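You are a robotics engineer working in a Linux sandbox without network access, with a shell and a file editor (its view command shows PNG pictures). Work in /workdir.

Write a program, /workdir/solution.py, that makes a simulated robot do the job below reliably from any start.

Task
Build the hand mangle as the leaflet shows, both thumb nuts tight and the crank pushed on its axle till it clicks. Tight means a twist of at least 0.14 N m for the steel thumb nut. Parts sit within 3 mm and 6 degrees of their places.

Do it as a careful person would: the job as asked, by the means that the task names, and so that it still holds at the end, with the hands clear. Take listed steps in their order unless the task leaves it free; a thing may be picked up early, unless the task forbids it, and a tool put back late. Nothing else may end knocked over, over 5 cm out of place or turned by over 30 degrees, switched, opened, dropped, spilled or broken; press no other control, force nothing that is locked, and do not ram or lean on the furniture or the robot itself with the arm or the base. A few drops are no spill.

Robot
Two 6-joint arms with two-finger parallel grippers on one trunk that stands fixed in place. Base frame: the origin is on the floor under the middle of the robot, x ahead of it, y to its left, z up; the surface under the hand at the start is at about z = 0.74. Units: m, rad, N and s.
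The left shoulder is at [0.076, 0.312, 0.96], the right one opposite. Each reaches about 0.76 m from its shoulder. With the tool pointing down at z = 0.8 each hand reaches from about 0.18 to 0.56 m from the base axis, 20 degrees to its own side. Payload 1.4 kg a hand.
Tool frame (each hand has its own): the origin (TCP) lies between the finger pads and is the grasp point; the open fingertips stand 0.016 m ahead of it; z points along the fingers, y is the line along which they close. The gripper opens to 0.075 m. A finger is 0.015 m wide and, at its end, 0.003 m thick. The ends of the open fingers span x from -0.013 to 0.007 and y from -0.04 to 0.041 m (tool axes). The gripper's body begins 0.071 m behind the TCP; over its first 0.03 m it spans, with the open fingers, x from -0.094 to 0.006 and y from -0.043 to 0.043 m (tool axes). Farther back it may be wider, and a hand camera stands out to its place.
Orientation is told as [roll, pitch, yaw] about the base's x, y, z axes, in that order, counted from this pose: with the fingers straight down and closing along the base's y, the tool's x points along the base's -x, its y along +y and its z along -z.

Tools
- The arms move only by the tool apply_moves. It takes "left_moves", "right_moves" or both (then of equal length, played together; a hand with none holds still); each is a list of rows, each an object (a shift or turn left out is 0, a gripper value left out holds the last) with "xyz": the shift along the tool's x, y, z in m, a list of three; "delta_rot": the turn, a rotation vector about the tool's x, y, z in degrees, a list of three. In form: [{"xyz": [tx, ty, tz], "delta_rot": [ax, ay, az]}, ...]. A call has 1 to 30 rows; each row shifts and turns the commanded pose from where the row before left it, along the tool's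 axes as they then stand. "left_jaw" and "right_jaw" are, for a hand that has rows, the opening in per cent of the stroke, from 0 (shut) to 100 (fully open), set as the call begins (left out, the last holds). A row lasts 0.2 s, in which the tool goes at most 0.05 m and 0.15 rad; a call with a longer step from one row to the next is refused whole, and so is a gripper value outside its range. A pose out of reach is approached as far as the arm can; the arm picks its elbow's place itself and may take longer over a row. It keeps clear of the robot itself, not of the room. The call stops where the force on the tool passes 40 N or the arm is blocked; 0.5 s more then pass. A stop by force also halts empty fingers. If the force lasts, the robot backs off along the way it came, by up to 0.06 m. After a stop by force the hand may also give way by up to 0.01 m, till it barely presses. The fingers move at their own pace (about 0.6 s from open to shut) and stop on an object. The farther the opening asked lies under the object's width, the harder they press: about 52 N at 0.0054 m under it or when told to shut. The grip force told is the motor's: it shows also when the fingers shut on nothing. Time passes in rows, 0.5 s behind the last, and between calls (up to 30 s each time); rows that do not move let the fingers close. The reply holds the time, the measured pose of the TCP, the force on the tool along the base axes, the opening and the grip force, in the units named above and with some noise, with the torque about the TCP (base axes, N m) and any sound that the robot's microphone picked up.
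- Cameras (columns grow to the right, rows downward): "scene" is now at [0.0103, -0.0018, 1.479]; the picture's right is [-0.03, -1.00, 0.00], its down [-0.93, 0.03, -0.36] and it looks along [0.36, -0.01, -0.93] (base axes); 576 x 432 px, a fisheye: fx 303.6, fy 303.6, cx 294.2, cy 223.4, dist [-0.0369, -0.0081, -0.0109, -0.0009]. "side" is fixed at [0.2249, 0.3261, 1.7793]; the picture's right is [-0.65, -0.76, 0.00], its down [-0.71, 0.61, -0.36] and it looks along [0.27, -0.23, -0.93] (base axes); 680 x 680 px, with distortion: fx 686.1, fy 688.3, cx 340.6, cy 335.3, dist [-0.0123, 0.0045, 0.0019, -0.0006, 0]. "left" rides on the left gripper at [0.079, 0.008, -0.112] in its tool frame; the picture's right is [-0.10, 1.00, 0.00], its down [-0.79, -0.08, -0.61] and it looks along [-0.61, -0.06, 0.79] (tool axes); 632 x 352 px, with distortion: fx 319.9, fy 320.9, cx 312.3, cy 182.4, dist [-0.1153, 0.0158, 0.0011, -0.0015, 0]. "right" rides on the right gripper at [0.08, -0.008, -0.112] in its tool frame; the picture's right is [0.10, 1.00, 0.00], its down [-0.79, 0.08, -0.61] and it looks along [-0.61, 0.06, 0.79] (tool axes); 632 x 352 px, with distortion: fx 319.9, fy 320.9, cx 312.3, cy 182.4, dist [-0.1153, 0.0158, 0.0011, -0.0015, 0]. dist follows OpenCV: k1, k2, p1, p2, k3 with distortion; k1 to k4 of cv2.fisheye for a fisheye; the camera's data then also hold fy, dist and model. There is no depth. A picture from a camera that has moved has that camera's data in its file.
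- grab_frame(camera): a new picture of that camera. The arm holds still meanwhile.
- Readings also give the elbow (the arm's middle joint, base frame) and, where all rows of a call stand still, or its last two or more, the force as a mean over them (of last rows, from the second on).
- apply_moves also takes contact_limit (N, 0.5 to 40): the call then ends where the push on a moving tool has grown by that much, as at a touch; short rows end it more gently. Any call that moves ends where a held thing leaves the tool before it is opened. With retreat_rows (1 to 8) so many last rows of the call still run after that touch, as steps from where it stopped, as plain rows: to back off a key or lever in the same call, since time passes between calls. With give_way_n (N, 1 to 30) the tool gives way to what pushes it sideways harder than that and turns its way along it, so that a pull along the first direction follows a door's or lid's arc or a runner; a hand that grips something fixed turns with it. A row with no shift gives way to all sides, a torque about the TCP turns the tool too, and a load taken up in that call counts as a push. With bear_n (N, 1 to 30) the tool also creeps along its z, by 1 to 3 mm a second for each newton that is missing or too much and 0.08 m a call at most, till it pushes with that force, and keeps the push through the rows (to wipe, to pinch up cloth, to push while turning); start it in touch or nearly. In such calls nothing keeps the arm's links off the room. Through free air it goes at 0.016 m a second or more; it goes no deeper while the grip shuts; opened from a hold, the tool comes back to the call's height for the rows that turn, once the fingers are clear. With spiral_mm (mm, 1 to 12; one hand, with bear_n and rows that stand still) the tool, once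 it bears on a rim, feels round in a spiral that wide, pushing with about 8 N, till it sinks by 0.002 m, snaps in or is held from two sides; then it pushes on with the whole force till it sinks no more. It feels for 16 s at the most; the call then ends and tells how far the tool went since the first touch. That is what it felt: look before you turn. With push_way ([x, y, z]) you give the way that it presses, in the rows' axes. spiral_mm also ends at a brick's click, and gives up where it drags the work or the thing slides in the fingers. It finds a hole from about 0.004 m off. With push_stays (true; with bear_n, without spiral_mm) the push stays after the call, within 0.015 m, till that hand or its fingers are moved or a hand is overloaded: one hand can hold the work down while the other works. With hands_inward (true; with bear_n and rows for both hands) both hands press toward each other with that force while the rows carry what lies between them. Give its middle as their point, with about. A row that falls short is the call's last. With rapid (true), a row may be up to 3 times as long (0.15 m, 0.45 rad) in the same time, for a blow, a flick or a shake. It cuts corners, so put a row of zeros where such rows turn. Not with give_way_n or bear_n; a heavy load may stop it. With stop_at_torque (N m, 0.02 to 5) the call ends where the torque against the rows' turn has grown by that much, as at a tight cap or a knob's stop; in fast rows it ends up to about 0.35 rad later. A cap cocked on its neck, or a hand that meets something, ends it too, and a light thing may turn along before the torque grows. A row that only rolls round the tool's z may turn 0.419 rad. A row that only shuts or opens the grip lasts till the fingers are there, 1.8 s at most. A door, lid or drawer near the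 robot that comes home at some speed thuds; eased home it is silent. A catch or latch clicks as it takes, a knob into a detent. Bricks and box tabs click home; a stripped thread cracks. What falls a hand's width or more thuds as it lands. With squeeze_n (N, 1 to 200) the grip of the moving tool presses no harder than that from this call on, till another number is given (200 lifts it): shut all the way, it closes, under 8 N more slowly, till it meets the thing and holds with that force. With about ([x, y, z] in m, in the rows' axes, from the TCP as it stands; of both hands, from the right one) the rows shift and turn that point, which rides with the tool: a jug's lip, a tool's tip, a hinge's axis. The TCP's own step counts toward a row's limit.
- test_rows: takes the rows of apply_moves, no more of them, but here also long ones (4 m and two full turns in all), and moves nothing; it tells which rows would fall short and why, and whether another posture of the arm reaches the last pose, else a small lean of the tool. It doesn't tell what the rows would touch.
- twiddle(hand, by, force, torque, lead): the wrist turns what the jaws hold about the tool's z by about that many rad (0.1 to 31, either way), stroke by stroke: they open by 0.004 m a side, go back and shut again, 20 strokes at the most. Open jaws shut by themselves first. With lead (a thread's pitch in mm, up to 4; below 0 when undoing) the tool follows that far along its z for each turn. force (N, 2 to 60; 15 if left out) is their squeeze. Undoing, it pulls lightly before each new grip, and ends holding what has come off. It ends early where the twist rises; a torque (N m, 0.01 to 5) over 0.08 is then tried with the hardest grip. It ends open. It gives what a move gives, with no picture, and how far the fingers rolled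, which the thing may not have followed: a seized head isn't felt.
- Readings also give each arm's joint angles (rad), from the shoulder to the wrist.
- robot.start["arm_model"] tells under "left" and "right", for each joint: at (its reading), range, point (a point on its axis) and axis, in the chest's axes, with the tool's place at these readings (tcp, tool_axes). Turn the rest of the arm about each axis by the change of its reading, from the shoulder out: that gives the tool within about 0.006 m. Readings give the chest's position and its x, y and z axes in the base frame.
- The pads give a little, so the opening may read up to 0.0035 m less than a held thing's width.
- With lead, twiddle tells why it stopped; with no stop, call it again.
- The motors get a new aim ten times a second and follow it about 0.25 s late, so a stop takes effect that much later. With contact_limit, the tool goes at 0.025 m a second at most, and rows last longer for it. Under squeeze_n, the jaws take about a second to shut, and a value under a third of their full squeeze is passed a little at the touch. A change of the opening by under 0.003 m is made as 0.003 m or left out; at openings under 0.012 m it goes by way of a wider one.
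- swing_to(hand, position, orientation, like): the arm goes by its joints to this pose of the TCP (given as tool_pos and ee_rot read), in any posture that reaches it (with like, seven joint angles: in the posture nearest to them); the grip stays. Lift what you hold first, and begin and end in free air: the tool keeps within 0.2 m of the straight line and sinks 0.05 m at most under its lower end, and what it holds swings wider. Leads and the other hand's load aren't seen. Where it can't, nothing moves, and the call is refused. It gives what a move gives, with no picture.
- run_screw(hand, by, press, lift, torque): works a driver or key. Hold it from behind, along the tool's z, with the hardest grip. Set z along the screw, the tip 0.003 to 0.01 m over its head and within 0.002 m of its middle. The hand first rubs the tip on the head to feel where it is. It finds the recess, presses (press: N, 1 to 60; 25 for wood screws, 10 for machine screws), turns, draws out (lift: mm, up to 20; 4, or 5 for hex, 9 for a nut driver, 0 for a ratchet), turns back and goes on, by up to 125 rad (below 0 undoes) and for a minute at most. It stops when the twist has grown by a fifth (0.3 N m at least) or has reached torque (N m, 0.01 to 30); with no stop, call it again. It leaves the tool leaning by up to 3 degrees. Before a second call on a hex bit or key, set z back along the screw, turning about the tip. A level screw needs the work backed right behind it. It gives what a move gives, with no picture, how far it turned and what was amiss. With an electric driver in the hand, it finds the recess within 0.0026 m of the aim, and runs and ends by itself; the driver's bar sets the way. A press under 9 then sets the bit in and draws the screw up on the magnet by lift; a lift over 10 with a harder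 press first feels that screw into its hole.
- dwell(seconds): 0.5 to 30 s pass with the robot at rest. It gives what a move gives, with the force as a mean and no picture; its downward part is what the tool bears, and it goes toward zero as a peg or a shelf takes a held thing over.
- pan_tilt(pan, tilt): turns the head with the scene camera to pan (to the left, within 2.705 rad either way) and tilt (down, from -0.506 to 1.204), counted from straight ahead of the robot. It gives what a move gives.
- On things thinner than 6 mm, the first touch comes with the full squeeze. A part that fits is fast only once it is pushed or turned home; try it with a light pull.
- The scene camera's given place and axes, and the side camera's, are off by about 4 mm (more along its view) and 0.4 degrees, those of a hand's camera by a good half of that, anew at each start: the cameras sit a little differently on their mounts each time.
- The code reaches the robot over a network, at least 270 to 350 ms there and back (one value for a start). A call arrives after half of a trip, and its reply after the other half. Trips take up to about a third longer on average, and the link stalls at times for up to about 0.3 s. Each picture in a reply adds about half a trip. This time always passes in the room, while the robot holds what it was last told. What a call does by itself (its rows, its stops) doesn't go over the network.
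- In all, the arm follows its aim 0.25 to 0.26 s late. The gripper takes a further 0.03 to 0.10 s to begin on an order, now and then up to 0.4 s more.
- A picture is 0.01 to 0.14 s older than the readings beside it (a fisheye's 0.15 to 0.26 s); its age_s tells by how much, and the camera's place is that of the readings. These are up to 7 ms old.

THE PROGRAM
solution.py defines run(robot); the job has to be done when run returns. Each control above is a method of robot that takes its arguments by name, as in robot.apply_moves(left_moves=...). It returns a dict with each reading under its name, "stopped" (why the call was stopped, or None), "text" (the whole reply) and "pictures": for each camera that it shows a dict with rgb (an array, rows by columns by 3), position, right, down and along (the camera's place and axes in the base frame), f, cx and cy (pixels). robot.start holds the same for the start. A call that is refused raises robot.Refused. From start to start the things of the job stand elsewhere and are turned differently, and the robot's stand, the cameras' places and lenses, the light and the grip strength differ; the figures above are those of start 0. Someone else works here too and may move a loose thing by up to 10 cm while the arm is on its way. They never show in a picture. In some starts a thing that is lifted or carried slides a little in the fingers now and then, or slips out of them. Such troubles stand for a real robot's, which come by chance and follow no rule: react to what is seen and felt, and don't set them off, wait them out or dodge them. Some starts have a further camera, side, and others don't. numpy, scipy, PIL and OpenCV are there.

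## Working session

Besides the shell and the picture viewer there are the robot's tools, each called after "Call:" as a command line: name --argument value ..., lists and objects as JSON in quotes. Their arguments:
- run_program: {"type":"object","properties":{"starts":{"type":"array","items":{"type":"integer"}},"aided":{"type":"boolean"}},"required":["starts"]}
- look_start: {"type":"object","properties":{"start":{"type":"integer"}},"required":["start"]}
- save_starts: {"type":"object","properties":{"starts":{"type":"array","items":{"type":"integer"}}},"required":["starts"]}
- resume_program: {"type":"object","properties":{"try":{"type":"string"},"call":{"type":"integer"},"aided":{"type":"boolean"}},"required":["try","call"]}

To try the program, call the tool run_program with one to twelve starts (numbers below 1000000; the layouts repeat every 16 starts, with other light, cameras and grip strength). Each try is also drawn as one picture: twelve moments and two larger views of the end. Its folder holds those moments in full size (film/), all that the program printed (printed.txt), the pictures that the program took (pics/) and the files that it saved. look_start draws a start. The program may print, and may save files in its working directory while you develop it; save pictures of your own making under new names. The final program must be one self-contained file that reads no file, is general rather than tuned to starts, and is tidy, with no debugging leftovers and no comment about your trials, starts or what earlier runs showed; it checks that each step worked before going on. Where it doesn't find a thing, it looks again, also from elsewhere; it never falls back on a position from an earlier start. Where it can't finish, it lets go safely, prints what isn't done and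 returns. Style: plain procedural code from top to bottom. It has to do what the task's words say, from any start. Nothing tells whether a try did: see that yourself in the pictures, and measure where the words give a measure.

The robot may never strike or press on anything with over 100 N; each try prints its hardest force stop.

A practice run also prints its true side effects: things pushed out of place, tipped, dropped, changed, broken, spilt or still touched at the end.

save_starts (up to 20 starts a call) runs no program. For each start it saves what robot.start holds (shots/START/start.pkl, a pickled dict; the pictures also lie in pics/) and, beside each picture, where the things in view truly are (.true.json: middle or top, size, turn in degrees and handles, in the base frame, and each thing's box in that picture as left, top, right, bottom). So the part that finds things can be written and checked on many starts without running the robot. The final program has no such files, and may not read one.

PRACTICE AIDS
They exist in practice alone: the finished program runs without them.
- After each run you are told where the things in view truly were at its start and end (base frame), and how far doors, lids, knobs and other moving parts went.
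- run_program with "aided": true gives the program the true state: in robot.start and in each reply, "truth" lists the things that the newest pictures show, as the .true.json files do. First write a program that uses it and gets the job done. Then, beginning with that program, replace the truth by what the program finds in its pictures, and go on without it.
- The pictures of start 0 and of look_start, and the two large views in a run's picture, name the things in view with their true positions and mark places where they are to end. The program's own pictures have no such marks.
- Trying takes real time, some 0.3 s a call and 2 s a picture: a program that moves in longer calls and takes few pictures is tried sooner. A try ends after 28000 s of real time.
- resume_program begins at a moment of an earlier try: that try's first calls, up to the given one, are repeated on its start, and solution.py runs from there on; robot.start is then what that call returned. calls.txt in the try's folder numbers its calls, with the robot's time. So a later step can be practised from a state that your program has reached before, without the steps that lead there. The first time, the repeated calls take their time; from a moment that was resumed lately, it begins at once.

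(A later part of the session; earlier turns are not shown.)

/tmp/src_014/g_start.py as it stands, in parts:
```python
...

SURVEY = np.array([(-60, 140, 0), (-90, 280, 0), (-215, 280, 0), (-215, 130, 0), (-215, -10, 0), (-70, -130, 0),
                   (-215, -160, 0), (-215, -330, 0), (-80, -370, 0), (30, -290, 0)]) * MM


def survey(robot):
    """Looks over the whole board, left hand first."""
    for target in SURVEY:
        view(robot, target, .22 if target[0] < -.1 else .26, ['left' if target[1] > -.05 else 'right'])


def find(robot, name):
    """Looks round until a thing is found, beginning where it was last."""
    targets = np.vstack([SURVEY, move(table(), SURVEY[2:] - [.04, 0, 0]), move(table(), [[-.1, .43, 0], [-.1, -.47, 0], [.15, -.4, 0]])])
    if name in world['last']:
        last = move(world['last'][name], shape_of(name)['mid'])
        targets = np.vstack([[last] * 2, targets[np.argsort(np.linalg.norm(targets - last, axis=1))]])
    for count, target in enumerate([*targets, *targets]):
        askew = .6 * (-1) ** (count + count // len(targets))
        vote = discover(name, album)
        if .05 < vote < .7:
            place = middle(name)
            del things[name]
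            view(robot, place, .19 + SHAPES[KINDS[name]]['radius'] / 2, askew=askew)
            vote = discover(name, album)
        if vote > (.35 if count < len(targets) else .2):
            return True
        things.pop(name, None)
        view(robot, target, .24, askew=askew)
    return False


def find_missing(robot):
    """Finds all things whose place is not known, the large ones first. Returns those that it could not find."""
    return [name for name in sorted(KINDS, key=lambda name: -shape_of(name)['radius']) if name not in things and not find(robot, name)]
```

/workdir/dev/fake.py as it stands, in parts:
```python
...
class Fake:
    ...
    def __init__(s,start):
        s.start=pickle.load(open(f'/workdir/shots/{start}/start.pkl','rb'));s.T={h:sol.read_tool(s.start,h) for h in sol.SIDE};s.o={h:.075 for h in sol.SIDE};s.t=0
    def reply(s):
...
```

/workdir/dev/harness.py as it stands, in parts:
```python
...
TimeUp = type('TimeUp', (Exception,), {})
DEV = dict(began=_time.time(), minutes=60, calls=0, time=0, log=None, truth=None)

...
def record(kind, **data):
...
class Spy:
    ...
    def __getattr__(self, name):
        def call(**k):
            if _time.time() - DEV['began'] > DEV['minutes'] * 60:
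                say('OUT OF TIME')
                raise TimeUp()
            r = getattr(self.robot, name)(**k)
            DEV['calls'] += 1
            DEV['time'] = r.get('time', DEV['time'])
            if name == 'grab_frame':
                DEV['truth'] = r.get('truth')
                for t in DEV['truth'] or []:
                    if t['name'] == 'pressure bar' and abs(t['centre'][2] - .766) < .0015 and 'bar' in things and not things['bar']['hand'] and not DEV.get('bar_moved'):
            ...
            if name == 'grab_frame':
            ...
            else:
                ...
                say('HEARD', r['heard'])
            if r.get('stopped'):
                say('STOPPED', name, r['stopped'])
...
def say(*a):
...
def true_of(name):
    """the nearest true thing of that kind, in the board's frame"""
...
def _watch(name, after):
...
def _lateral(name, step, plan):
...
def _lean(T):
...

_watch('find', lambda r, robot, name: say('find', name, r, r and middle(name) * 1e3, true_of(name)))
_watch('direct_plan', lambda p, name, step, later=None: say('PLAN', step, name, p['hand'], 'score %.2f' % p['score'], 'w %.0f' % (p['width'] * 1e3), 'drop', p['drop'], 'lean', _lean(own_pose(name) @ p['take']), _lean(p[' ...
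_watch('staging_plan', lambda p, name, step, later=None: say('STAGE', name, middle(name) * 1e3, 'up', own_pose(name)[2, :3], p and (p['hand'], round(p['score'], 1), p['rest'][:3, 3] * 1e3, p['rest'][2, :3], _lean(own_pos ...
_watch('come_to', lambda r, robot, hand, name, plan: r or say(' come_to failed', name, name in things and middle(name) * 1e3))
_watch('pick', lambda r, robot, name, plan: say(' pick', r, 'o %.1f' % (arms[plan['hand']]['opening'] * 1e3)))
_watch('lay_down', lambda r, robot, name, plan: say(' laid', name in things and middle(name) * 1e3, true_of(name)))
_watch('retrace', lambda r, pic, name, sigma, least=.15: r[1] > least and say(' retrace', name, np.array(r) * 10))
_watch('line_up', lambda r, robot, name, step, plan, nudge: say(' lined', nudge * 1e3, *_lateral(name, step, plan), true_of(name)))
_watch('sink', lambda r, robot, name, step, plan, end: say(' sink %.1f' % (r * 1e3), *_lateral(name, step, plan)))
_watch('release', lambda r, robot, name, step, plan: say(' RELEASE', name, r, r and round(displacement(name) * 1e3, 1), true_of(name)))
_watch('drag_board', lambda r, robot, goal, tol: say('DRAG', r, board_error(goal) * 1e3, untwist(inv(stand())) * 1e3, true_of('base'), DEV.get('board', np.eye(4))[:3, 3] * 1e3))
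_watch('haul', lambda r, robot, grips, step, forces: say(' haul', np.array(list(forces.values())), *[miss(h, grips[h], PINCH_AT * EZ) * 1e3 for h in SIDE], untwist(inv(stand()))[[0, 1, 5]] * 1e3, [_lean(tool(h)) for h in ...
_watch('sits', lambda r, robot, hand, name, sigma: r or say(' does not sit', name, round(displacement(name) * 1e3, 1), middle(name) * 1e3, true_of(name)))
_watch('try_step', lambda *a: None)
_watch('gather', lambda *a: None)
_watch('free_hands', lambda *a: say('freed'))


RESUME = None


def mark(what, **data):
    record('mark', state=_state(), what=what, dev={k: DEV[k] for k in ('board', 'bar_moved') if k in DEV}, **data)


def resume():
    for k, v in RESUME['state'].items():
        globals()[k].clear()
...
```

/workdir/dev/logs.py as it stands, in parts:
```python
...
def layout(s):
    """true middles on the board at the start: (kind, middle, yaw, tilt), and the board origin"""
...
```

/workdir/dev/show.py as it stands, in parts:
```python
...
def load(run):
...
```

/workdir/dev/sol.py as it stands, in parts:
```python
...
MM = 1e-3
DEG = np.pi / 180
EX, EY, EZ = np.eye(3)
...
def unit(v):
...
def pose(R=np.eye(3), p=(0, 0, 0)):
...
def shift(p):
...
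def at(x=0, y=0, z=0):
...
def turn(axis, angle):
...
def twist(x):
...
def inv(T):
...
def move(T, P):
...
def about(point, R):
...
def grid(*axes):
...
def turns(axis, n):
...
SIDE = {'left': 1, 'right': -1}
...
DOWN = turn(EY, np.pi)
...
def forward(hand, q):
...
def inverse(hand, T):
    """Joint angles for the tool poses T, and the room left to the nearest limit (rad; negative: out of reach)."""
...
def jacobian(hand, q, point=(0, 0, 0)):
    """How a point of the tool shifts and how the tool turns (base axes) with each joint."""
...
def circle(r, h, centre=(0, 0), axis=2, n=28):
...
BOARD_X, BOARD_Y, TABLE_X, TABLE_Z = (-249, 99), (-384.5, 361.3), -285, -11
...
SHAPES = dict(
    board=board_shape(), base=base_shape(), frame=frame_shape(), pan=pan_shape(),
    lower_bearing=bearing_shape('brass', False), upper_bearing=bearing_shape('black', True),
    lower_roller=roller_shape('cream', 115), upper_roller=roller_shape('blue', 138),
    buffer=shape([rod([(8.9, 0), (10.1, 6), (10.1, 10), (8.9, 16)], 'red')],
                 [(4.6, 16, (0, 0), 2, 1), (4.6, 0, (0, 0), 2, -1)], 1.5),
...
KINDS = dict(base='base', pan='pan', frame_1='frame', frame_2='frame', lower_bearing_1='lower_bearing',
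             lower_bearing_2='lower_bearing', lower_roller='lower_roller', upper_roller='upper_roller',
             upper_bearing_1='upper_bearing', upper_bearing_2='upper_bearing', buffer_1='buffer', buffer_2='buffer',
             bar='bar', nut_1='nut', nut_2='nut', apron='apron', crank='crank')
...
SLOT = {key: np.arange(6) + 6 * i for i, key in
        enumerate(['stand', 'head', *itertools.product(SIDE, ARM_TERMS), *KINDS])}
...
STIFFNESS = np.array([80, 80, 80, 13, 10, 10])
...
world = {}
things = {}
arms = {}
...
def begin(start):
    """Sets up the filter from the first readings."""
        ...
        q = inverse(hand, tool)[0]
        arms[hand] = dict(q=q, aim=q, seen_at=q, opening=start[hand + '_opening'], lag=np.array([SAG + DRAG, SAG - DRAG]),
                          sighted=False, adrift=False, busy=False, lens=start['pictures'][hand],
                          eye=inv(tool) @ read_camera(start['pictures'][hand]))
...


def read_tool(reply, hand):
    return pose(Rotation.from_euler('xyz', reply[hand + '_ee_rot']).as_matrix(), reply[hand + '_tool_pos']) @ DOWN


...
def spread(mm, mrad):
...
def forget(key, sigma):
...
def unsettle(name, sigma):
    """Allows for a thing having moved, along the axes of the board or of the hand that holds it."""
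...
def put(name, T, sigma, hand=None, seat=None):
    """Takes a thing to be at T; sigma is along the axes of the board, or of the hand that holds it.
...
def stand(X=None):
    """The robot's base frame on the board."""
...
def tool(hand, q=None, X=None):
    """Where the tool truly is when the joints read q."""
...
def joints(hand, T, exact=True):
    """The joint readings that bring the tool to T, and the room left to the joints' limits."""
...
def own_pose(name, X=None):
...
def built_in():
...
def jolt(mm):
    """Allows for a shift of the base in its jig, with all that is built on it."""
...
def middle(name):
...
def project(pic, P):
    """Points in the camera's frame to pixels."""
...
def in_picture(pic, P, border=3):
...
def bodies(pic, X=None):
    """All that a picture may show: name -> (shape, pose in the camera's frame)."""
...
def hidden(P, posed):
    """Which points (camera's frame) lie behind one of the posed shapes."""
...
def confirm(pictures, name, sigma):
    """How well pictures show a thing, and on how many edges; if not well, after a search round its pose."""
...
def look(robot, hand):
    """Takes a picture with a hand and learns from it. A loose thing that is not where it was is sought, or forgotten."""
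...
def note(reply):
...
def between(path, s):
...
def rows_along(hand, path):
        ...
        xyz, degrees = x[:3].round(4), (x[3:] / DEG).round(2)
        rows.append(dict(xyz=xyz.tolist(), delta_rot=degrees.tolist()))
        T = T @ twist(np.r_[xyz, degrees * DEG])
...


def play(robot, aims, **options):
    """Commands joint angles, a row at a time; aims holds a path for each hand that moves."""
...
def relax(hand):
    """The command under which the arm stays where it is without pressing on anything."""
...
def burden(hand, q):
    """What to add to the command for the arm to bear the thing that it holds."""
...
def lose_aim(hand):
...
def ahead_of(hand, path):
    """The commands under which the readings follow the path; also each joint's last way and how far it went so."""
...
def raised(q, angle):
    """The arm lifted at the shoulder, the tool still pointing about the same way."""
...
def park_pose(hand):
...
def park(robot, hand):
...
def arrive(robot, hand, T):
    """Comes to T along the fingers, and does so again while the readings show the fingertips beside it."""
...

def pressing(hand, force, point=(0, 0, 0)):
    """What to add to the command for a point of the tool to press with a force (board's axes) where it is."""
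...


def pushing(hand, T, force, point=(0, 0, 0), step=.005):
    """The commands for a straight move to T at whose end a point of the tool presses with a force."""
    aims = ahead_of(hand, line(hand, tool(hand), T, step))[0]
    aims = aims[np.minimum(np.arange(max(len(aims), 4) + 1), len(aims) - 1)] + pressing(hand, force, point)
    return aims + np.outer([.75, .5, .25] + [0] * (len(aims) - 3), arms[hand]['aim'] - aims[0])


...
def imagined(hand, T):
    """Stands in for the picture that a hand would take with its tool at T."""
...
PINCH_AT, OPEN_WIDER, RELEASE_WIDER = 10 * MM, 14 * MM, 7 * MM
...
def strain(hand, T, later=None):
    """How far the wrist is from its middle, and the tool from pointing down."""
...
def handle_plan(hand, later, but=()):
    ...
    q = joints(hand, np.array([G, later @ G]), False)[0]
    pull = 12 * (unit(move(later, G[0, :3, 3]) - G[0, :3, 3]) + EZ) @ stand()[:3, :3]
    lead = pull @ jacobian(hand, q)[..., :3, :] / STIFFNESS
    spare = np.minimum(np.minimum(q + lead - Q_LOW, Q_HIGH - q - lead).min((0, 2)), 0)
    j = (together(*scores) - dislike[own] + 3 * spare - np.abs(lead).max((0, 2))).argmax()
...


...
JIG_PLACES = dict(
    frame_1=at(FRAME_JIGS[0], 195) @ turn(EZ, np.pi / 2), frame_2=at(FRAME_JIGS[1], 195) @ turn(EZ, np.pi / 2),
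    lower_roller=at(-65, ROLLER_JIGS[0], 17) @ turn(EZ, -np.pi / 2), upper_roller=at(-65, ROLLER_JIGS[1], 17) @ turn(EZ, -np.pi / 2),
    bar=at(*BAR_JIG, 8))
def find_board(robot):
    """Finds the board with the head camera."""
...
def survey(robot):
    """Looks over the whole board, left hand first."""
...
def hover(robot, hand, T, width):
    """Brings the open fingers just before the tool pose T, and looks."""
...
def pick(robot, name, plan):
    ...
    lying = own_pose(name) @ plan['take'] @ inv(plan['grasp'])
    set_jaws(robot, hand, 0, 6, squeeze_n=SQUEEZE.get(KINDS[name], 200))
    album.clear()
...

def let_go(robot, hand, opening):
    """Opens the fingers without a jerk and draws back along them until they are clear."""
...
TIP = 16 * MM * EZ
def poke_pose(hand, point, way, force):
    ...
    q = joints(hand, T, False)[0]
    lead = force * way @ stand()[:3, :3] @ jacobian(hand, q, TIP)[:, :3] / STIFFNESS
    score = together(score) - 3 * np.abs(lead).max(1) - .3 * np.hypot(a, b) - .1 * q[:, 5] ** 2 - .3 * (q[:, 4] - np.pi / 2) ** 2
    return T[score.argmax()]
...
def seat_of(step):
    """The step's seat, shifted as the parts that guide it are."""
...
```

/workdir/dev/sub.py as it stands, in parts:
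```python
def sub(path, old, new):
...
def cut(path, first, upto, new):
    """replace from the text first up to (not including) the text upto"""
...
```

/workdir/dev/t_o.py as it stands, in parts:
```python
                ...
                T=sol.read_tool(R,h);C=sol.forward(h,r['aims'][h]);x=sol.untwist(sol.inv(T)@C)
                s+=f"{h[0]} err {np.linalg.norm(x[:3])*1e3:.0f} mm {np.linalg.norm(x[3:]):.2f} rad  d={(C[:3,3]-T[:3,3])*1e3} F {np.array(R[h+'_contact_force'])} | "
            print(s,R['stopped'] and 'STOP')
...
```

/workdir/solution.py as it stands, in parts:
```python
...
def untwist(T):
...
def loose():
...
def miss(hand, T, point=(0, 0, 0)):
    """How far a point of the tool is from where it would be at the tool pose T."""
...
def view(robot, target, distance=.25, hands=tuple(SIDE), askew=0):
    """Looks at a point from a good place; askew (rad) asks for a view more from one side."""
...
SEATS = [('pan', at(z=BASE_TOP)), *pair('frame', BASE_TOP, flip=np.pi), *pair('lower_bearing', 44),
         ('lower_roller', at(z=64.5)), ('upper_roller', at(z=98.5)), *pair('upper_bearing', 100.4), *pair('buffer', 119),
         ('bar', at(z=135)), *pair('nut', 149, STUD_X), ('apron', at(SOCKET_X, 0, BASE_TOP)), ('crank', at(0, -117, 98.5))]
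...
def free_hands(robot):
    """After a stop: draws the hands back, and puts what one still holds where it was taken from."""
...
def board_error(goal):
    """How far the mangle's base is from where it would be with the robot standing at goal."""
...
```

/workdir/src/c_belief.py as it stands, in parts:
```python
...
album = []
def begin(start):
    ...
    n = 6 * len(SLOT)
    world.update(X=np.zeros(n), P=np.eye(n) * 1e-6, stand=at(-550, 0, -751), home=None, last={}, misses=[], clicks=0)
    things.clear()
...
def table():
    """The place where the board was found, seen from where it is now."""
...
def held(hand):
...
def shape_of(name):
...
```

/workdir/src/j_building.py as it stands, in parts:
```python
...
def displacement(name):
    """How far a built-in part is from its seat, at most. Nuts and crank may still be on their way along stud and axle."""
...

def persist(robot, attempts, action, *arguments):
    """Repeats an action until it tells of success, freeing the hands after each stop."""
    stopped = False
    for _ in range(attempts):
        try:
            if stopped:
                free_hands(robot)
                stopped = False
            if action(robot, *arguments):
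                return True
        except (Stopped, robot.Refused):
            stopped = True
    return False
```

```bash
cd /workdir/dev; cat > /tmp/e.py <<'E'
from sub import *
cut('src/e_moving.py',"def pressing(","def pushing(",'''def pressing(hand, q, force, point=(0, 0, 0)):
    """What to add to the command at the joint angles q for a point of the tool to press with a force (board's axes)."""
    return force @ stand()[:3, :3] @ jacobian(hand, q, point)[..., :3, :] / STIFFNESS


''')
sub('src/e_moving.py',"+ pressing(hand, force, point)","+ pressing(hand, arms[hand]['q'], force, point)")
sub('src/i_pressing.py',"    lead = force * way @ stand()[:3, :3] @ jacobian(hand, q, TIP)[:, :3] / STIFFNESS\n","    lead = pressing(hand, q, force * way, TIP)\n")
sub('src/f_planning.py',"""    pull = 12 * (unit(move(later, G[0, :3, 3]) - G[0, :3, 3]) + EZ) @ stand()[:3, :3]
    lead = pull @ jacobian(hand, q)[..., :3, :] / STIFFNESS
""","""    lead = pressing(hand, q, 12 * (unit(move(later, G[0, :3, 3]) - G[0, :3, 3]) + EZ))
""")
open('/workdir/src/i_screwing.py','w').write('''# ---------------------------------------------------------------- the thumb nuts

LEAD, TIGHT = 1, .25


def wind(robot, hand, centre, sense):
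    """Turns a held nut about its stud, clockwise for sense 1, as far as the wrist goes, pressing it down lightly."""
    angles = np.arange(.12, 4, .12)
    path, room = joints(hand, about(centre, turn(-EZ * sense, angles)) @ tool(hand))
    path = path[np.minimum.accumulate(room + angles * (angles < .3)) > .08]
    play(robot, {hand: ahead_of(hand, path)[0] + pressing(hand, path, -3 * EZ)})


def start_thread(robot, name, step, plan):
    """Turns a nut back to find the thread, and then on."""
    for sense in (-1, 1):
        wind(robot, plan['hand'], seat_of(step)[:3, 3], sense)
    plan['goal'] = tool(plan['hand'])


def nut_grip(hand, name):
    """The tool pose that has a nut's head between the fingertips, in line with its stud."""
    x, y = (own_pose('base') @ things[name]['seat'])[:2, 3]
    T = shift([x, y, own_pose(name)[2, 3] + .012 + PINCH_AT]) @ turns(EZ, 24) @ DOWN
    return T[strain(hand, T).argmin()]


def tighten(robot, name):
    """Runs a nut down until its twist has risen enough. Tells whether it has."""
    hand = 'left' if middle(name)[1] > 0 else 'right'
    hover(robot, hand, nut_grip(hand, name), .024)
    arrive(robot, hand, nut_grip(hand, name))
    top = tool(hand)[2, 3]
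    play(robot, {hand: [relax(hand)]})
    for _ in range(4):
        reply = note(robot.twiddle(hand=hand, by=31, force=15, torque=TIGHT, lead=LEAD))
        lose_aim(hand)
        if reply['stopped'] or top - tool(hand)[2, 3] > .014:
            break
    sunk = np.clip(top - tool(hand)[2, 3], 0, own_pose(name)[2, 3] - things[name]['seat'][2, 3] + .002)
    put(name, shift(-sunk * EZ) @ own_pose(name), np.array([.5, .5, 2, 10, 10, 10]) * 1e-3, seat=things[name]['seat'])
    let_go(robot, hand, .024 + OPEN_WIDER)
    jolt(1)
    for other in built_in():
        if KINDS[other] in ('bar', 'buffer', 'nut'):
            unsettle(other, np.array([.3, .3, 1.5, 15, 15, 3]) * 1e-3)
    confirm([look(robot, hand)], name, np.array([1, 1, 4, 20, 20, 20]) * 1e-3)
    return bool(reply['stopped'])


''')
open('/workdir/src/k_run.py','w').write('''# ---------------------------------------------------------------- the job

WORK = inv(at(440, 28, 751) @ turn(EZ, -6 * DEG))  # where the robot stands on the board while it builds


def find_kit(robot):
    """Lifts the hands out of the head camera's way, finds the board and looks it over."""
    play(robot, {hand: between([arm['q'], raised(arm['q'], .1), park_pose(hand)], np.r_[.5, np.linspace(1, 2, 14), 2, 2])
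                 for hand, arm in arms.items()})
    return find_board(robot)


def clear_away(robot):
    for hand in SIDE:
        park(robot, hand)
    return True


''')
E
PYTHONPATH=. python3 /tmp/e.py; cd ..; ./mk; cd dev; cat > mock.py <<'E'
"""a stand-in robot whose world is the belief itself: arms follow with the usual lag, pictures are drawn from the shapes"""
import pickle,numpy as np,cv2,sys
from scipy.spatial.transform import Rotation
PAINT=dict(brown=(120,95,70),wood=(190,160,105),red=(190,60,45),brass=(150,105,30),black=(35,35,35),steel=(150,155,150),grey=(125,130,125),cream=(235,235,205),blue=(50,85,150),green=(45,85,55),white=(230,230,230))
class Mock:
    class Refused(Exception): pass
    def __init__(s,S,start):
        s.S=S;s.start=pickle.load(open(f'/workdir/shots/{start}/start.pkl','rb'));s.T={h:S.read_tool(s.start,h) for h in S.SIDE}
        s.q={h:S.inverse(h,s.T[h])[0] for h in S.SIDE};s.o={h:.075 for h in S.SIDE};s.t=0;s.width=0;s.heard=None;s.pics=0
    def reply(s):
        S=s.S;r=dict(stopped=None,time=s.t,text='',heard=s.heard);s.heard=None
        for h in s.T:
            T=S.forward(h,s.q[h]);r[h+'_tool_pos']=T[:3,3];r[h+'_ee_rot']=Rotation.from_matrix((T@S.DOWN)[:3,:3]).as_euler('xyz');r[h+'_opening']=s.o[h]
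            r[h+'_contact_force']=r[h+'_torque']=[0,0,0]
        return r
    def follow(s,h):
        S=s.S;a=S.inverse(h,s.T[h])[0];a=a-S.burden(h,a)
        s.q[h]=np.clip(s.q[h],a+S.SAG-S.DRAG,a+S.SAG+S.DRAG)
    def apply_moves(s,**k):
        S=s.S
        for h in S.SIDE:
            assert len(k.get(h+'_moves',[]))<=30
            for row in k.get(h+'_moves',[]):
                x=np.r_[row['xyz'],np.radians(row['delta_rot'])];assert np.linalg.norm(x[:3])<=.05 and np.linalg.norm(x[3:])<=.15,x
                s.T[h]=s.T[h]@S.twist(x);s.follow(h)
            if h+'_jaw' in k: s.o[h]=max(k[h+'_jaw']*.00075,s.width*('squeeze_n' in k))
        s.t+=.9+.2*max(len(k.get(h+'_moves',[])) for h in S.SIDE);return s.reply()
    def swing_to(s,hand,position,orientation,like):
        s.T[hand]=s.S.pose(Rotation.from_euler('xyz',orientation).as_matrix(),position)@s.S.DOWN;s.follow(hand);s.t+=1.5;return s.reply()
    def twiddle(s,hand,**k):
        s.t+=40;s.o[hand]=.032;return dict(s.reply(),stopped='twist')
    def pan_tilt(s,**k): return s.reply()
    def dwell(s,**k): return s.reply()
    def grab_frame(s,camera):
        S=s.S;s.t+=.5;s.pics+=1
        if camera=='scene': return s.start
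        pic=S.imagined(camera,S.tool(camera));pic['opening']=s.o[camera];pic['view']=pic['view']@S.twist(S.world['X'][S.SLOT[camera,'eye']])
        a=np.full((704,1264,3),PAINT['wood'],np.uint8);faces=[]
        for name,(body,M) in S.bodies(pic).items():
            for n,c in enumerate(body['pieces']):
                F=S.move(M,c['faces'].reshape(-1,3)).reshape(-1,3,3)
                if F[...,2].min()<.01 and not(name=='board' and n==0): continue
                N=S.unit(np.cross(F[:,1]-F[:,0],F[:,2]-F[:,0]));N*=np.sign(((F[:,0]-S.move(M,c['mid']))*N).sum(1))[:,None]
                for f,nn in zip(F,N):
                    if nn@f[0]<0: faces.append((9 if name=='board' and n==0 else 8 if name=='base' and n==0 else np.linalg.norm(S.move(M,c['mid']))*.5+.5*np.linalg.norm(f.mean(0)),f,np.array(PAINT[c['colour']])*(.75+.25*nn@pic['up']+.1*nn[0])))
        for d,f,col in sorted(faces,key=lambda x:-x[0]):
            parts=[f]
            for _ in range(4 if d>=8 else 0): parts=[np.array(t) for p in parts for m in [(p+np.roll(p,1,0))/2] for t in ([p[0],m[0],m[1]],[p[1],m[1],m[2]],[p[2],m[2],m[0]],m)]
            for p in parts:
                if p[:,2].min()>.01 and np.abs(p[:,:2]/p[:,2:]).max()<2.5: cv2.fillConvexPoly(a,np.int32((S.project(pic,p)*2+.5)*16),col.tolist(),cv2.LINE_8,4)
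        R=S.forward(camera,s.q[camera])@S.arms[camera]['eye']
        return dict(pictures={camera:dict(s.start['pictures'][camera],rgb=cv2.resize(a,(632,352),interpolation=cv2.INTER_AREA),position=R[:3,3],right=R[:3,0],down=R[:3,1],along=R[:3,2])})
def lay_out(S,start):
    """the belief as after a perfect survey"""
    import logs
    L,o=logs.layout(start);S.world['stand']=S.inv(S.shift(o));S.forget('stand',S.spread(.5,1));S.put('base',S.at(),S.spread(.01,.01))
    for n,T in S.JIG_PLACES.items(): S.put(n,T,S.spread(1,5)*S.ON_FLAT)
    for kind,p,yaw,tilt in L:
        n=[n for n in S.KINDS if S.KINDS[n]==kind and n not in S.things]
        if not n: continue
        R=S.turn(S.EZ,np.radians(yaw+90*('bearing' in kind or kind in('pan','apron'))))@S.turn(S.EY,np.radians(tilt))
        S.put(n[0],S.shift(p)@R@S.shift(-S.SHAPES[kind]['mid']),S.spread(1,5)*S.ON_FLAT)
E
cat > t_cov.py <<'E'
"""coverage of the survey"""
import sys,time,numpy as np,cv2,sol as S,mock
from sol import *
if len(sys.argv)>1: S.SURVEY=np.c_[eval(sys.argv[1])]*MM;S.SURVEY=np.c_[S.SURVEY,np.zeros(len(S.SURVEY))]
rows=[]
for start in (0,6,13,4):
    robot=mock.Mock(S,start);begin(robot.start);mock.lay_out(S,start)
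    for n in list(things):
        if n!='base' and n not in JIG_PLACES: del things[n];del world['last'][n]
    for h in SIDE: arms[h]['sighted']=True
    play(robot,{h:[park_pose(h)] for h in SIDE})
    P=grid(np.arange(-285,130,10),np.arange(-455,380,10),[8])*MM;seen=np.zeros((2,len(P)))
    def fake_look(robot,hand):
        pic=imagined(hand,tool(hand));C=move(inv(pic['view']),P);ok=in_picture(pic,C,22)&(C[:,2]<.42)
        posed=bodies(pic)
        for d in ([0,0,0],[.01,0,0],[-.01,0,0],[0,-.01,0]): ok&=~hidden(C+d,[posed[k] for k in posed if k in('palm','finger_1','finger_2')])
        ok&=~hidden(C,posed.values())
        seen[0]+=ok;seen[1]+=ok&(C[:,2]<.3)
    S.look=fake_look;t0=time.time()
    survey(robot)
    a=np.zeros((len(P),3),np.uint8);a[seen[0]>0]=(0,120,200);a[seen[1]>0]=(0,150,0);a[seen[1]>1]=(0,255,0)
    a=cv2.resize(a.reshape(42,84,3)[::-1,::-1],None,fx=6,fy=6,interpolation=cv2.INTER_NEAREST)
    px=lambda x,y:(int((380-y)*.6),int((130-x)*.6))
    cv2.rectangle(a,px(BOARD_X[0],BOARD_Y[0]),px(BOARD_X[1],BOARD_Y[1]),(255,255,255),1)
    for x,y,z in S.SURVEY/MM: cv2.circle(a,px(x,y),3,(255,0,255),-1)
    rows.append(np.pad(a,((3,3),(3,3),(0,0)),constant_values=128));print(start,robot.t,time.time()-t0)
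cv2.imwrite('/workdir/v/a.png',np.vstack([np.hstack(rows[:2]),np.hstack(rows[2:])]))
E
python3 t_cov.py
```

```text
2419 solution.py
0 38.400000000000006 1.069629430770874
6 38.800000000000004 1.1360294818878174
13 38.199999999999996 1.1571927070617676
4 39.2 1.1646397113800049
```

View /workdir/v/a.png

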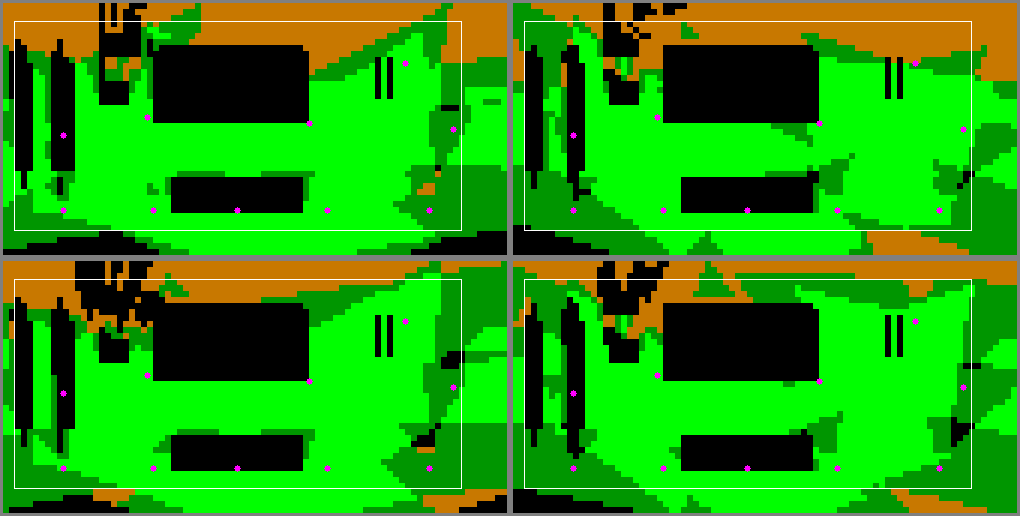

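```bash
cd /workdir/dev; python3 t_cov.py "[(-60,140),(-110,290),(-245,310),(-245,170),(-245,20),(-70,-130),(-245,-130),(-245,-270),(-245,-390),(-110,-380),(20,-410),(70,-260)]"
```

```text
0 42.79999999999999 1.1792376041412354
6 43.0 1.1908578872680664
13 42.599999999999994 1.2135684490203857
4 43.8 1.3043911457061768
```

View /workdir/v/a.png

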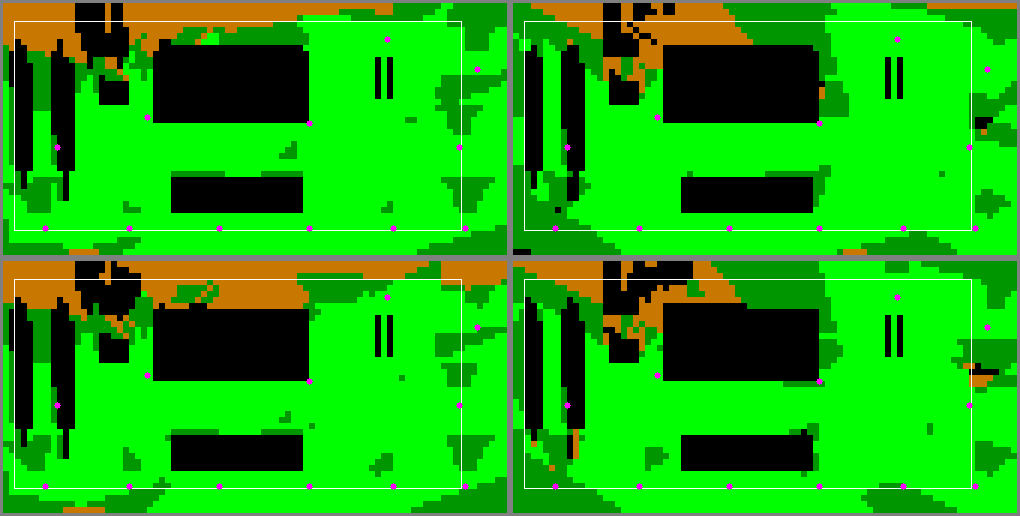

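```bash
cd /workdir/dev; cat > /tmp/e.py <<'E'
from sub import *
cut('src/g_start.py',"\nSURVEY = ","def survey(",'''SURVEY = np.array([(x, y, 0) for x, y in ((-60, 140), (-110, 290), (-245, 310), (-245, 170), (-245, 20), (-70, -130), (-245, -130),
                                          (-245, -270), (-245, -390), (-100, -385), (30, -400), (70, -260))]) * MM


''')
sub('src/g_start.py',"""['left' if target[1] > -.05 else 'right'])
""","""['left' if target[1] > -.05 else 'right'])
    return True
""")
cut('src/g_start.py',"    targets = np.vstack([SURVEY, move","    if name in world['last']",'''    beside = np.array([[-.1, .43, 0], [-.1, -.47, 0], [.11, -.4, 0], [.09, .2, 0], [.09, -.1, 0]])
    targets = np.vstack([SURVEY, move(table(), beside)])
''')
cut('src/g_start.py',"def find_missing(",None,'''def find_all(robot):
    """Finds the things whose place is not known, the large ones first. Tells whether all are found."""
    return all([name in things or find(robot, name) for name in sorted(KINDS, key=lambda name: -shape_of(name)['radius'])])


''')
cut('src/j_building.py',"def persist(",None,'''def persist(robot, attempts, action, *arguments):
    """Repeats an action until it tells of success, freeing the hands after each stop."""
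    for _ in range(attempts):
        try:
            if world['stopped']:
                free_hands(robot)
                world['stopped'] = False
            if action(robot, *arguments):
                return True
        except (Stopped, robot.Refused):
            world['stopped'] = True
    return False


''')
sub('src/c_belief.py',"misses=[], clicks=0)","misses=[], clicks=0, stopped=False)")
open('/workdir/src/k_run.py','w').write('''# ---------------------------------------------------------------- the job

WORK = inv(at(440, 28, 751) @ turn(EZ, -6 * DEG))  # where the robot stands on the board while it builds


def clear_away(robot):
    for hand in SIDE:
        park(robot, hand)
    return True


def prepare(robot):
    """Finds the kit, lays the parts so that they ride along, and draws the board within reach. Returns what failed."""
    play(robot, {hand: between([arm['q'], raised(arm['q'], .1), park_pose(hand)], np.r_[.5, np.linspace(1, 2, 14), 2, 2])
                 for hand, arm in arms.items()})
    if not find_board(robot):
        return 'the work board was not found'
    persist(robot, 2, survey)
    for _ in range(2):
        persist(robot, 2, find_all)
        for name in sorted(loose(), key=lambda name: -shape_of(name)['radius']):
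            persist(robot, 5, gather, name, stand() @ inv(WORK))
    if len(things) < len(KINDS):
        return 'not all parts were found'
    world['home'] = stand()
    if not persist(robot, 3, drag_board, WORK, .006):
        return 'the work board could not be drawn within reach'


''')
cut('dev/harness.py',"_watch('find',","RESUME = None",'''_watch('find', lambda r, robot, name: say('find', name, r, r and middle(name) * 1e3, true_of(name)))
_watch('direct_plan', lambda p, name, step, later=None: say('PLAN', step, name, p['hand'], 'score %.2f' % p['score'], 'w %.0f' % (p['width'] * 1e3), 'drop', p['drop'], 'lean', _lean(own_pose(name) @ p['take']), _lean(p['goal'])))
_watch('staging_plan', lambda p, name, step, later=None: say('STAGE', name, middle(name) * 1e3, 'up', own_pose(name)[2, :3], p and (p['hand'], float(round(p['score'], 1)), p['rest'][:3, 3] * 1e3, p['rest'][2, :3], _lean(own_pose(name) @ p['take']), _lean(p['goal']))))
_watch('come_to', lambda r, robot, hand, name, plan: r or say(' come_to failed', name, name in things and middle(name) * 1e3))
_watch('pick', lambda r, robot, name, plan: say(' pick', r, 'o %.1f' % (arms[plan['hand']]['opening'] * 1e3)))
_watch('lay_down', lambda r, robot, name, plan: say(' laid', name in things and middle(name) * 1e3, true_of(name)))
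_watch('retrace', lambda r, pics, name, sigma, least=.15, rating=0: r[1] > least and say(' retrace', name, np.array(r) * 10))
_watch('vantage', lambda r, hand, name, *a: say(' vantage', hand, '%.1f' % r[0]))
_watch('check_grip', lambda r, robot, name, eyes: r or say(' grip looks wrong', true_of(name)))
_watch('line_up', lambda r, robot, name, step, plan, nudge: say(' lined', nudge * 1e3, *_lateral(name, step, plan), [round(float(p['matches'].get(name, (0, 0))[0]), 2) for p in album[-2:]], true_of(name)))
_watch('sink', lambda r, robot, name, step, plan, end: say(' sink %.1f' % (r * 1e3), *_lateral(name, step, plan)))
_watch('release', lambda r, robot, name, step, plan: say(' RELEASE', name, r, r and round(displacement(name) * 1e3, 1), true_of(name)))
_watch('drag_board', lambda r, robot, goal, tol: say('DRAG', r, board_error(goal) * 1e3, untwist(inv(stand())) * 1e3, DEV.get('board', np.eye(4))[:3, 3] * 1e3))
_watch('haul', lambda r, robot, grips, step, forces: say(' haul', np.array(list(forces.values())), *[miss(h, grips[h], PINCH_AT * EZ) * 1e3 for h in SIDE], untwist(inv(stand()))[[0, 1, 5]] * 1e3, [_lean(tool(h)) for h in SIDE]))
_watch('sits', lambda r, robot, name, eyes, sigma: r or say(' does not sit', name, round(displacement(name) * 1e3, 1), middle(name) * 1e3, true_of(name)))
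_watch('make_room', lambda r, robot, side: say(' room', side, true_of('upper_roller')))
_watch('poke', lambda T, robot, hand, point, way, force: say(' poke', hand, miss(hand, T, TIP) * 1e3, T[:3, 2] * 10))
_watch('play_together', lambda r, robot, paths: 'crank' in built_in() and say(' push', *[np.r_[move(tool(h), TIP) * 1e3, r[h + '_contact_force']] for h in SIDE]))
_watch('press_crank', lambda r, robot: say('PRESS', r))
_watch('wind', lambda r, robot, hand, centre, sense: say(' wind', sense, 'roll %.2f' % arms[hand]['q'][5], (middle(held(hand)) - centre) * 1e3))
_watch('tighten', lambda r, robot, name: say('TIGHTEN', name, r, true_of(name), true_of('bar')))
_watch('try_step', lambda *a: None)
_watch('gather', lambda *a: None)
_watch('free_hands', lambda *a: say('freed'))


''')
sub('dev/harness.py',"""            if r.get('stopped'):""","""            if name == 'twiddle':
                say('twiddle', [l for l in r['text'].split('\\n') if not l.startswith(('left', 'right', 'chest', 'head', 'time'))], r[k['hand'] + '_tool_pos'], r[k['hand'] + '_torque'])
            if r.get('stopped'):""")
sub('dev/harness.py',"minutes=60","minutes=85")
sub('dev/harness.py',"""    record('mark', state""","""    import resource
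    say('MARK', what, data.get('step', ''), 'real %.0f cpu %.0f MB %.0f' % (_time.time() - DEV['began'], _time.process_time(), resource.getrusage(0).ru_maxrss / 1024))
    record('mark', state""")
open('/workdir/dev/x_second.py','w').write('''

_drag_board = drag_board


def drag_board(robot, goal, tolerance):
    mark('drag' if goal is WORK else 'home', step=0 if goal is WORK else 99)
    r = _drag_board(robot, goal, tolerance)
    robot.grab_frame(camera='scene')
    return r


def run(robot):
    try:
        whole(Spy(robot))
    except TimeUp:
        pass
    except Exception:
        say(traceback.format_exc())
        if DEV.get('mock'):
            raise


def whole(robot):
    R = resume() if RESUME else dict(what='begin')
    if R['what'] == 'begin':
        begin(robot.start)
        failed = prepare(robot)
        if failed:
            return say('FAILED', failed)
    if R['what'] == 'drag':
        persist(robot, 2, drag_board, WORK, .006)
    step = R.get('step', 0)
    while step < len(SEATS):
        kind = SEATS[step][0]
        mark('step', step=step)
        if kind == 'apron':
            for name in [n for n in built_in() if KINDS[n] == 'nut'] * 2:
                persist(robot, 2, tighten, name)
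            mark('step', step=step)
        if kind == 'crank' and 'upper_roller' not in built_in():
            break
        if not persist(robot, 4, try_step, step):
            say('GAVE UP', step)
            step = max(step, 11) if kind != 'pan' else step
        step += 1
    if 'crank' in built_in() and R['what'] != 'home':
        mark('crank', step=len(SEATS))
        persist(robot, 2, press_crank)
        view(robot, middle('crank'), .2, ['right'])
        say('crank', true_of('crank'), true_of('upper_roller'))
    persist(robot, 2, drag_board, world['home'], .005)
    persist(robot, 2, clear_away)
    mark('end')
''')
open('/workdir/dev/t_mock.py','w').write('''"""runs solution.py on the mock robot"""
import sys,os,time,importlib.util,mock
os.makedirs('/tmp/mock'+sys.argv[1],exist_ok=True);os.chdir('/tmp/mock'+sys.argv[1]);os.system('rm -f say.txt log.pkl')
spec=importlib.util.spec_from_file_location('S','/workdir/solution.py');S=importlib.util.module_from_spec(spec);spec.loader.exec_module(S)
start=int(sys.argv[1]);robot=mock.Mock(S,start);S.DEV['mock']=True
def find_board(r):
    mock.lay_out(S,start);return True
S.find_board=find_board;S.record=lambda *a,**k:None
for f in ('pick',):
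    inner=S.pick
    def pick(r,name,plan): robot.width=plan['width'];return inner(r,name,plan)
    S.pick=pick
plan_=S.handle_plan
def handle_plan(*a):
    p=plan_(*a);robot.width=p['width'];return p
S.handle_plan=handle_plan
t=time.time();S.run(robot);print(start,'robot',round(robot.t),'cpu',round(time.time()-t),'pics',robot.pics,len(S.built_in()))
''')
E
PYTHONPATH=. python3 /tmp/e.py; cd ..; ./mk dev/harness.py dev/x_second.py; cd dev; (timeout 560 python3 t_mock.py 0 2>&1 | tail -8 &  timeout 560 python3 t_mock.py 3 2>&1 | tail -8; wait); grep -v haul /tmp/mock0/say.txt | cut -c1-150 | sed -E 's/ +/ /g' | tail -150
```

```text
2629 solution.py
3 robot 1296 cpu 163 pics 165 15
0 robot 1311 cpu 173 pics 167 16
[278 581s] RELEASE upper_roller True 0.8 None
[278 581s] MARK step 7 real 87 cpu 88 MB 206
[278 581s] PLAN 7 upper_bearing_2 left score 1.04 w 26 drop 0.007 lean 10 10
[282 594s] poke left [ 0.2 10.5 -1.2] [ 0. -8.7 -5. ]
[285 601s] room 1.0 None
[291 615s] pick True o 26.0
[292 619s] vantage right 15.4
[298 629s] lined [0. 0. 0.] [-0.7 -0. 22.2] 0.7 [0.75, 0.62] None
[300 633s] sink -2.3 [-0.4 0.1 4.7] 0.4
[305 638s] RELEASE upper_bearing_2 True 1.2 None
[305 638s] MARK step 8 real 93 cpu 94 MB 206
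[305 638s] PLAN 8 upper_bearing_1 right score 0.98 w 26 drop 0.007 lean 20 20
[309 650s] poke right [ 0.7 -9.6 0.1] [ 6.3 7.1 -3.1]
[312 656s] room -1.0 None
[318 672s] pick True o 26.0
[319 676s] vantage left 15.4
[323 683s] retrace upper_bearing_1 [ 9.6 15. ]
[330 696s] lined [0. 0. 0.] [-0.8 -0. 22. ] 0.8 [0.76, 0.64] None
[332 700s] sink -1.0 [-1. 1.3 6. ] 1.8
[337 706s] RELEASE upper_bearing_1 True 1.5 None
[337 706s] MARK step 9 real 102 cpu 103 MB 206
[337 706s] PLAN 9 buffer_1 left score 1.03 w 20 drop 0.0 lean 20 20
[341 718s] retrace bar [6. 4.3]
[344 726s] pick True o 20.2
[345 729s] vantage right 14.8
[353 744s] lined [0. 0. 0.] [-0.3 0. 15. ] 0.3 [0.65, 0.85] None
[355 749s] sink -1.0 [ 0. -0. -1.] 0.1
[360 754s] RELEASE buffer_1 True 1.2 None
[360 754s] MARK step 10 real 108 cpu 109 MB 206
[360 754s] PLAN 10 buffer_2 right score 1.19 w 20 drop 0.0 lean 10 10
[364 767s] retrace bar [5.2 6. ]
[367 775s] pick True o 20.2
[368 778s] vantage left 14.8
[376 792s] retrace buffer_2 [8.7 9.9]
[376 792s] lined [0. 0. 0.] [-0.3 0. 15. ] 0.3 [0.6, 0.84] None
[378 797s] sink -1.9 [-0.3 -0.1 -1.9] 0.3
[383 802s] RELEASE buffer_2 True 1.6 None
[383 802s] MARK step 11 real 117 cpu 117 MB 206
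[383 802s] PLAN 11 bar right score 1.28 w 54 drop 0.0 lean 20 20
[390 823s] pick True o 54.0
[391 826s] vantage left 14.8
[394 830s] retrace bar [ 7.6 12.5]
[398 838s] retrace bar [ 6.4 12. ]
[398 838s] lined [0. 0. 0.] [-0.1 0.1 29. ] 0.1 [0.24, 0.57] None
[400 842s] sink -1.0 [ 0.1 -0.1 -1. ] 0.2
[405 847s] retrace bar [ 6.4 12. ]
[405 847s] RELEASE bar True 1.3 None
[405 847s] MARK step 12 real 124 cpu 124 MB 206
[405 847s] PLAN 12 nut_2 left score 0.85 w 24 drop 0.008 lean 0 0
[412 870s] pick True o 24.0
[413 875s] vantage right 12.3
[421 889s] lined [0. 0. 0.] [-0. -0.2 14.8] 0.2 [0.63, 0.88] None
[422 892s] sink -0.9 [ 0. -0.2 7.1] 0.2
[423 895s] wind -1 roll -1.12 [-2.1 -1. 7.8]
[424 897s] wind 1 roll -1.95 [-7.3 0.5 -3.3]
[429 902s] retrace nut_2 [ 8.5 10.2]
[429 902s] RELEASE nut_2 True 1.7 None
[429 902s] MARK step 13 real 130 cpu 130 MB 206
[429 902s] PLAN 13 nut_1 right score -5.30 w 24 drop 0.008 lean 0 0
[429 902s] STAGE nut_1 [-210.2 -217.5 7.6] up [ 0. -0. 1.] ('right', 6.7, array([-200., -170., 0.]), array([0., 0., 1.]), 20, 20)
[436 927s] pick True o 24.0
[444 938s] laid [-199.9 -169.9 8.5] None
[444 938s] PLAN 13 nut_1 right score 1.14 w 24 drop 0.008 lean 0 0
[450 952s] pick True o 24.0
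[451 956s] vantage left 13.3
[459 970s] lined [0. 0. 0.] [ 0. 0.1 15.1] 0.1 [0.75, 0.65] None
[460 973s] sink -1.0 [-0. 0.1 7. ] 0.1
[461 974s] wind -1 roll -2.04 [-4.9 -4.4 5.9]
[463 983s] wind 1 roll 1.72 [ 4.9 -6. -3.3]
[468 988s] RELEASE nut_1 True 1.7 None
[468 988s] MARK step 14 real 138 cpu 138 MB 206
[469 994s] Stopped in tighten out of reach
[470 994s] freed
[470 994s] Stopped in tighten out of reach
[471 994s] freed
[472 998s] Stopped in tighten out of reach
[473 998s] freed
[473 998s] Stopped in tighten out of reach
[474 998s] freed
[474 998s] Stopped in tighten out of reach
[475 998s] freed
[475 998s] Stopped in tighten out of reach
[476 998s] freed
[476 998s] Stopped in tighten out of reach
[477 998s] freed
[477 998s] Stopped in tighten out of reach
[477 998s] MARK step 14 real 139 cpu 139 MB 206
[478 998s] freed
[478 998s] PLAN 14 apron right score 1.12 w 40 drop 0.0 lean 28 28
[484 1013s] pick True o 39.6
[485 1020s] vantage left 13.2
[491 1029s] lined [0. 0. 0.] [ 0.3 0.5 19.1] 0.8 [0.74, 0.77] None
[493 1034s] sink -1.0 [-0. -0. -1.] 0.1
[498 1039s] RELEASE apron True 0.3 None
[498 1039s] MARK step 15 real 145 cpu 145 MB 206
[498 1039s] PLAN 15 crank left score 1.07 w 7 drop 0.008 lean 20 50
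[505 1062s] pick True o 6.7
[506 1066s] vantage right 15.2
[513 1077s] lined [0. 0. 0.] [ -0. -26.7 0.2] 0.2 [0.71, 0.75] None
[515 1081s] sink -1.0 [-0. -7. 0.] 0.0
[520 1086s] vantage left 16.0
[520 1086s] vantage right 16.1
[523 1096s] retrace crank [ 6. 15.]
[523 1096s] vantage left 16.2
[523 1096s] vantage right 16.1
[527 1110s] retrace crank [ 6.3 13. ]
[527 1110s] RELEASE crank True 2.8 None
[527 1110s] MARK crank 16 real 168 cpu 169 MB 206
[530 1119s] poke left [ 0. 10.4 -1.3] [ 0. -9.4 -3.4]
[533 1128s] poke right [-0.3 -8.7 -0. ] [ 3.4 9.2 -1.7]
[534 1130s] push [-18.6 104.7 82. 0. 0. 0. ] [ -3. -141.4 96.8 0. 0. 0. ]
[535 1132s] push [-18.6 101.7 82. 0. 0. 0. ] [ -6. -135. 97.9 0. 0. 0. ]
[536 1134s] push [-18.5 98.7 82. 0. 0. 0. ] [ -10.1 -123.8 99.7 0. 0. 0. ]
[537 1136s] push [-18.5 95.7 82. 0. 0. 0. ] [ -13.6 -107.9 101.6 0. 0. 0. ]
[538 1138s] push [-19.2 90.5 82.8 0. 0. 0. ] [-16.5 -87.3 104.1 0. 0. 0. ]
[539 1140s] push [-21.9 79.9 82.4 0. 0. 0. ] [-20.6 -61.9 105.6 0. 0. 0. ]
[540 1142s] push [-23.7 62.3 87.9 0. 0. 0. ] [-24. -31.3 109.4 0. 0. 0. ]
[541 1144s] push [-27.2 39.5 87.9 0. 0. 0. ] [-27.1 5.4 117.1 0. 0. 0. ]
[542 1146s] push [-30.9 11.6 88.8 0. 0. 0. ] [-31.8 48.7 126.4 0. 0. 0. ]
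[543 1149s] push [-35.1 -21.6 91.9 0. 0. 0. ] [-38.9 97.8 134.1 0. 0. 0. ]
[544 1152s] push [-38.3 -60.2 92.4 0. 0. 0. ] [-44.6 150.2 142.8 0. 0. 0. ]
[545 1155s] push [ -35.3 -100.4 96.1 0. 0. 0. ] [-61.2 208.5 149.3 0. 0. 0. ]
[546 1160s] push [ -38.4 -148.5 99. 0. 0. 0. ] [-70.6 267.3 156.6 0. 0. 0. ]
[549 1166s] PRESS False
[554 1186s] poke left [-0.1 10.5 -1.3] [ 0. -9.4 -3.4]
[557 1195s] poke right [-0.5 -8.8 -0.1] [ 3.4 9.2 -1.7]
[558 1197s] push [-18.6 104.7 82. 0. 0. 0. ] [ -3.1 -141.4 96.7 0. 0. 0. ]
[559 1199s] push [-18.6 101.7 82. 0. 0. 0. ] [ -6. -135. 97.8 0. 0. 0. ]
[560 1201s] push [-18.5 98.7 82. 0. 0. 0. ] [ -10.2 -123.8 99.6 0. 0. 0. ]
[561 1203s] push [-18.5 95.7 82. 0. 0. 0. ] [ -13.6 -107.8 101.5 0. 0. 0. ]
[562 1205s] push [-19.2 90.5 82.8 0. 0. 0. ] [-16.5 -87.1 104. 0. 0. 0. ]
[563 1207s] push [-21.9 79.8 82.3 0. 0. 0. ] [-20.6 -61.7 105.6 0. 0. 0. ]
[564 1208s] push [-23.7 62.2 87.9 0. 0. 0. ] [-24. -31.1 109.3 0. 0. 0. ]
[565 1211s] push [-27.2 39.4 87.8 0. 0. 0. ] [-27.1 5.6 116.9 0. 0. 0. ]
[566 1213s] push [-30.9 11.5 88.8 0. 0. 0. ] [-31.7 48.8 126.4 0. 0. 0. ]
[567 1216s] push [-35.2 -21.7 91.8 0. 0. 0. ] [-38.9 98. 134. 0. 0. 0. ]
[568 1219s] push [-38.4 -60.2 92.5 0. 0. 0. ] [-44.8 150.4 142.8 0. 0. 0. ]
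[569 1222s] push [ -35.4 -100.4 96. 0. 0. 0. ] [-61.3 208.8 149.3 0. 0. 0. ]
[570 1226s] push [ -38.5 -148.6 99. 0. 0. 0. ] [-70.6 267.6 156.6 0. 0. 0. ]
[573 1233s] PRESS False
[577 1247s] crank None None
[577 1247s] MARK home 99 real 171 cpu 174 MB 218
[589 1278s] push [-89.9 289.7 11.5 0. 0. 0. ] [ 32.7 -235.9 27.8 0. 0. 0. ]
[590 1281s] push [-94.9 286.1 10. 0. 0. 0. ] [ 9. -245.2 14.5 0. 0. 0. ]
[591 1283s] push [-107.1 281.7 8. 0. 0. 0. ] [ -5.1 -251.3 8.4 0. 0. 0. ]
[592 1285s] push [-113.3 280.2 7.1 0. 0. 0. ] [ -5.9 -249.6 8.9 0. 0. 0. ]
[593 1288s] push [-115.3 279.3 6.8 0. 0. 0. ] [ -5.6 -249.9 9.4 0. 0. 0. ]
[594 1290s] push [-115.5 278.7 6.8 0. 0. 0. ] [ -5.7 -250.5 10. 0. 0. 0. ]
[603 1301s] DRAG True 5.351739920611684 [589.7 70.3 751.4 0.5 -2.3 0.9] [0. 0. 0.]
[606 1311s] MARK end real 173 cpu 177 MB 218
```

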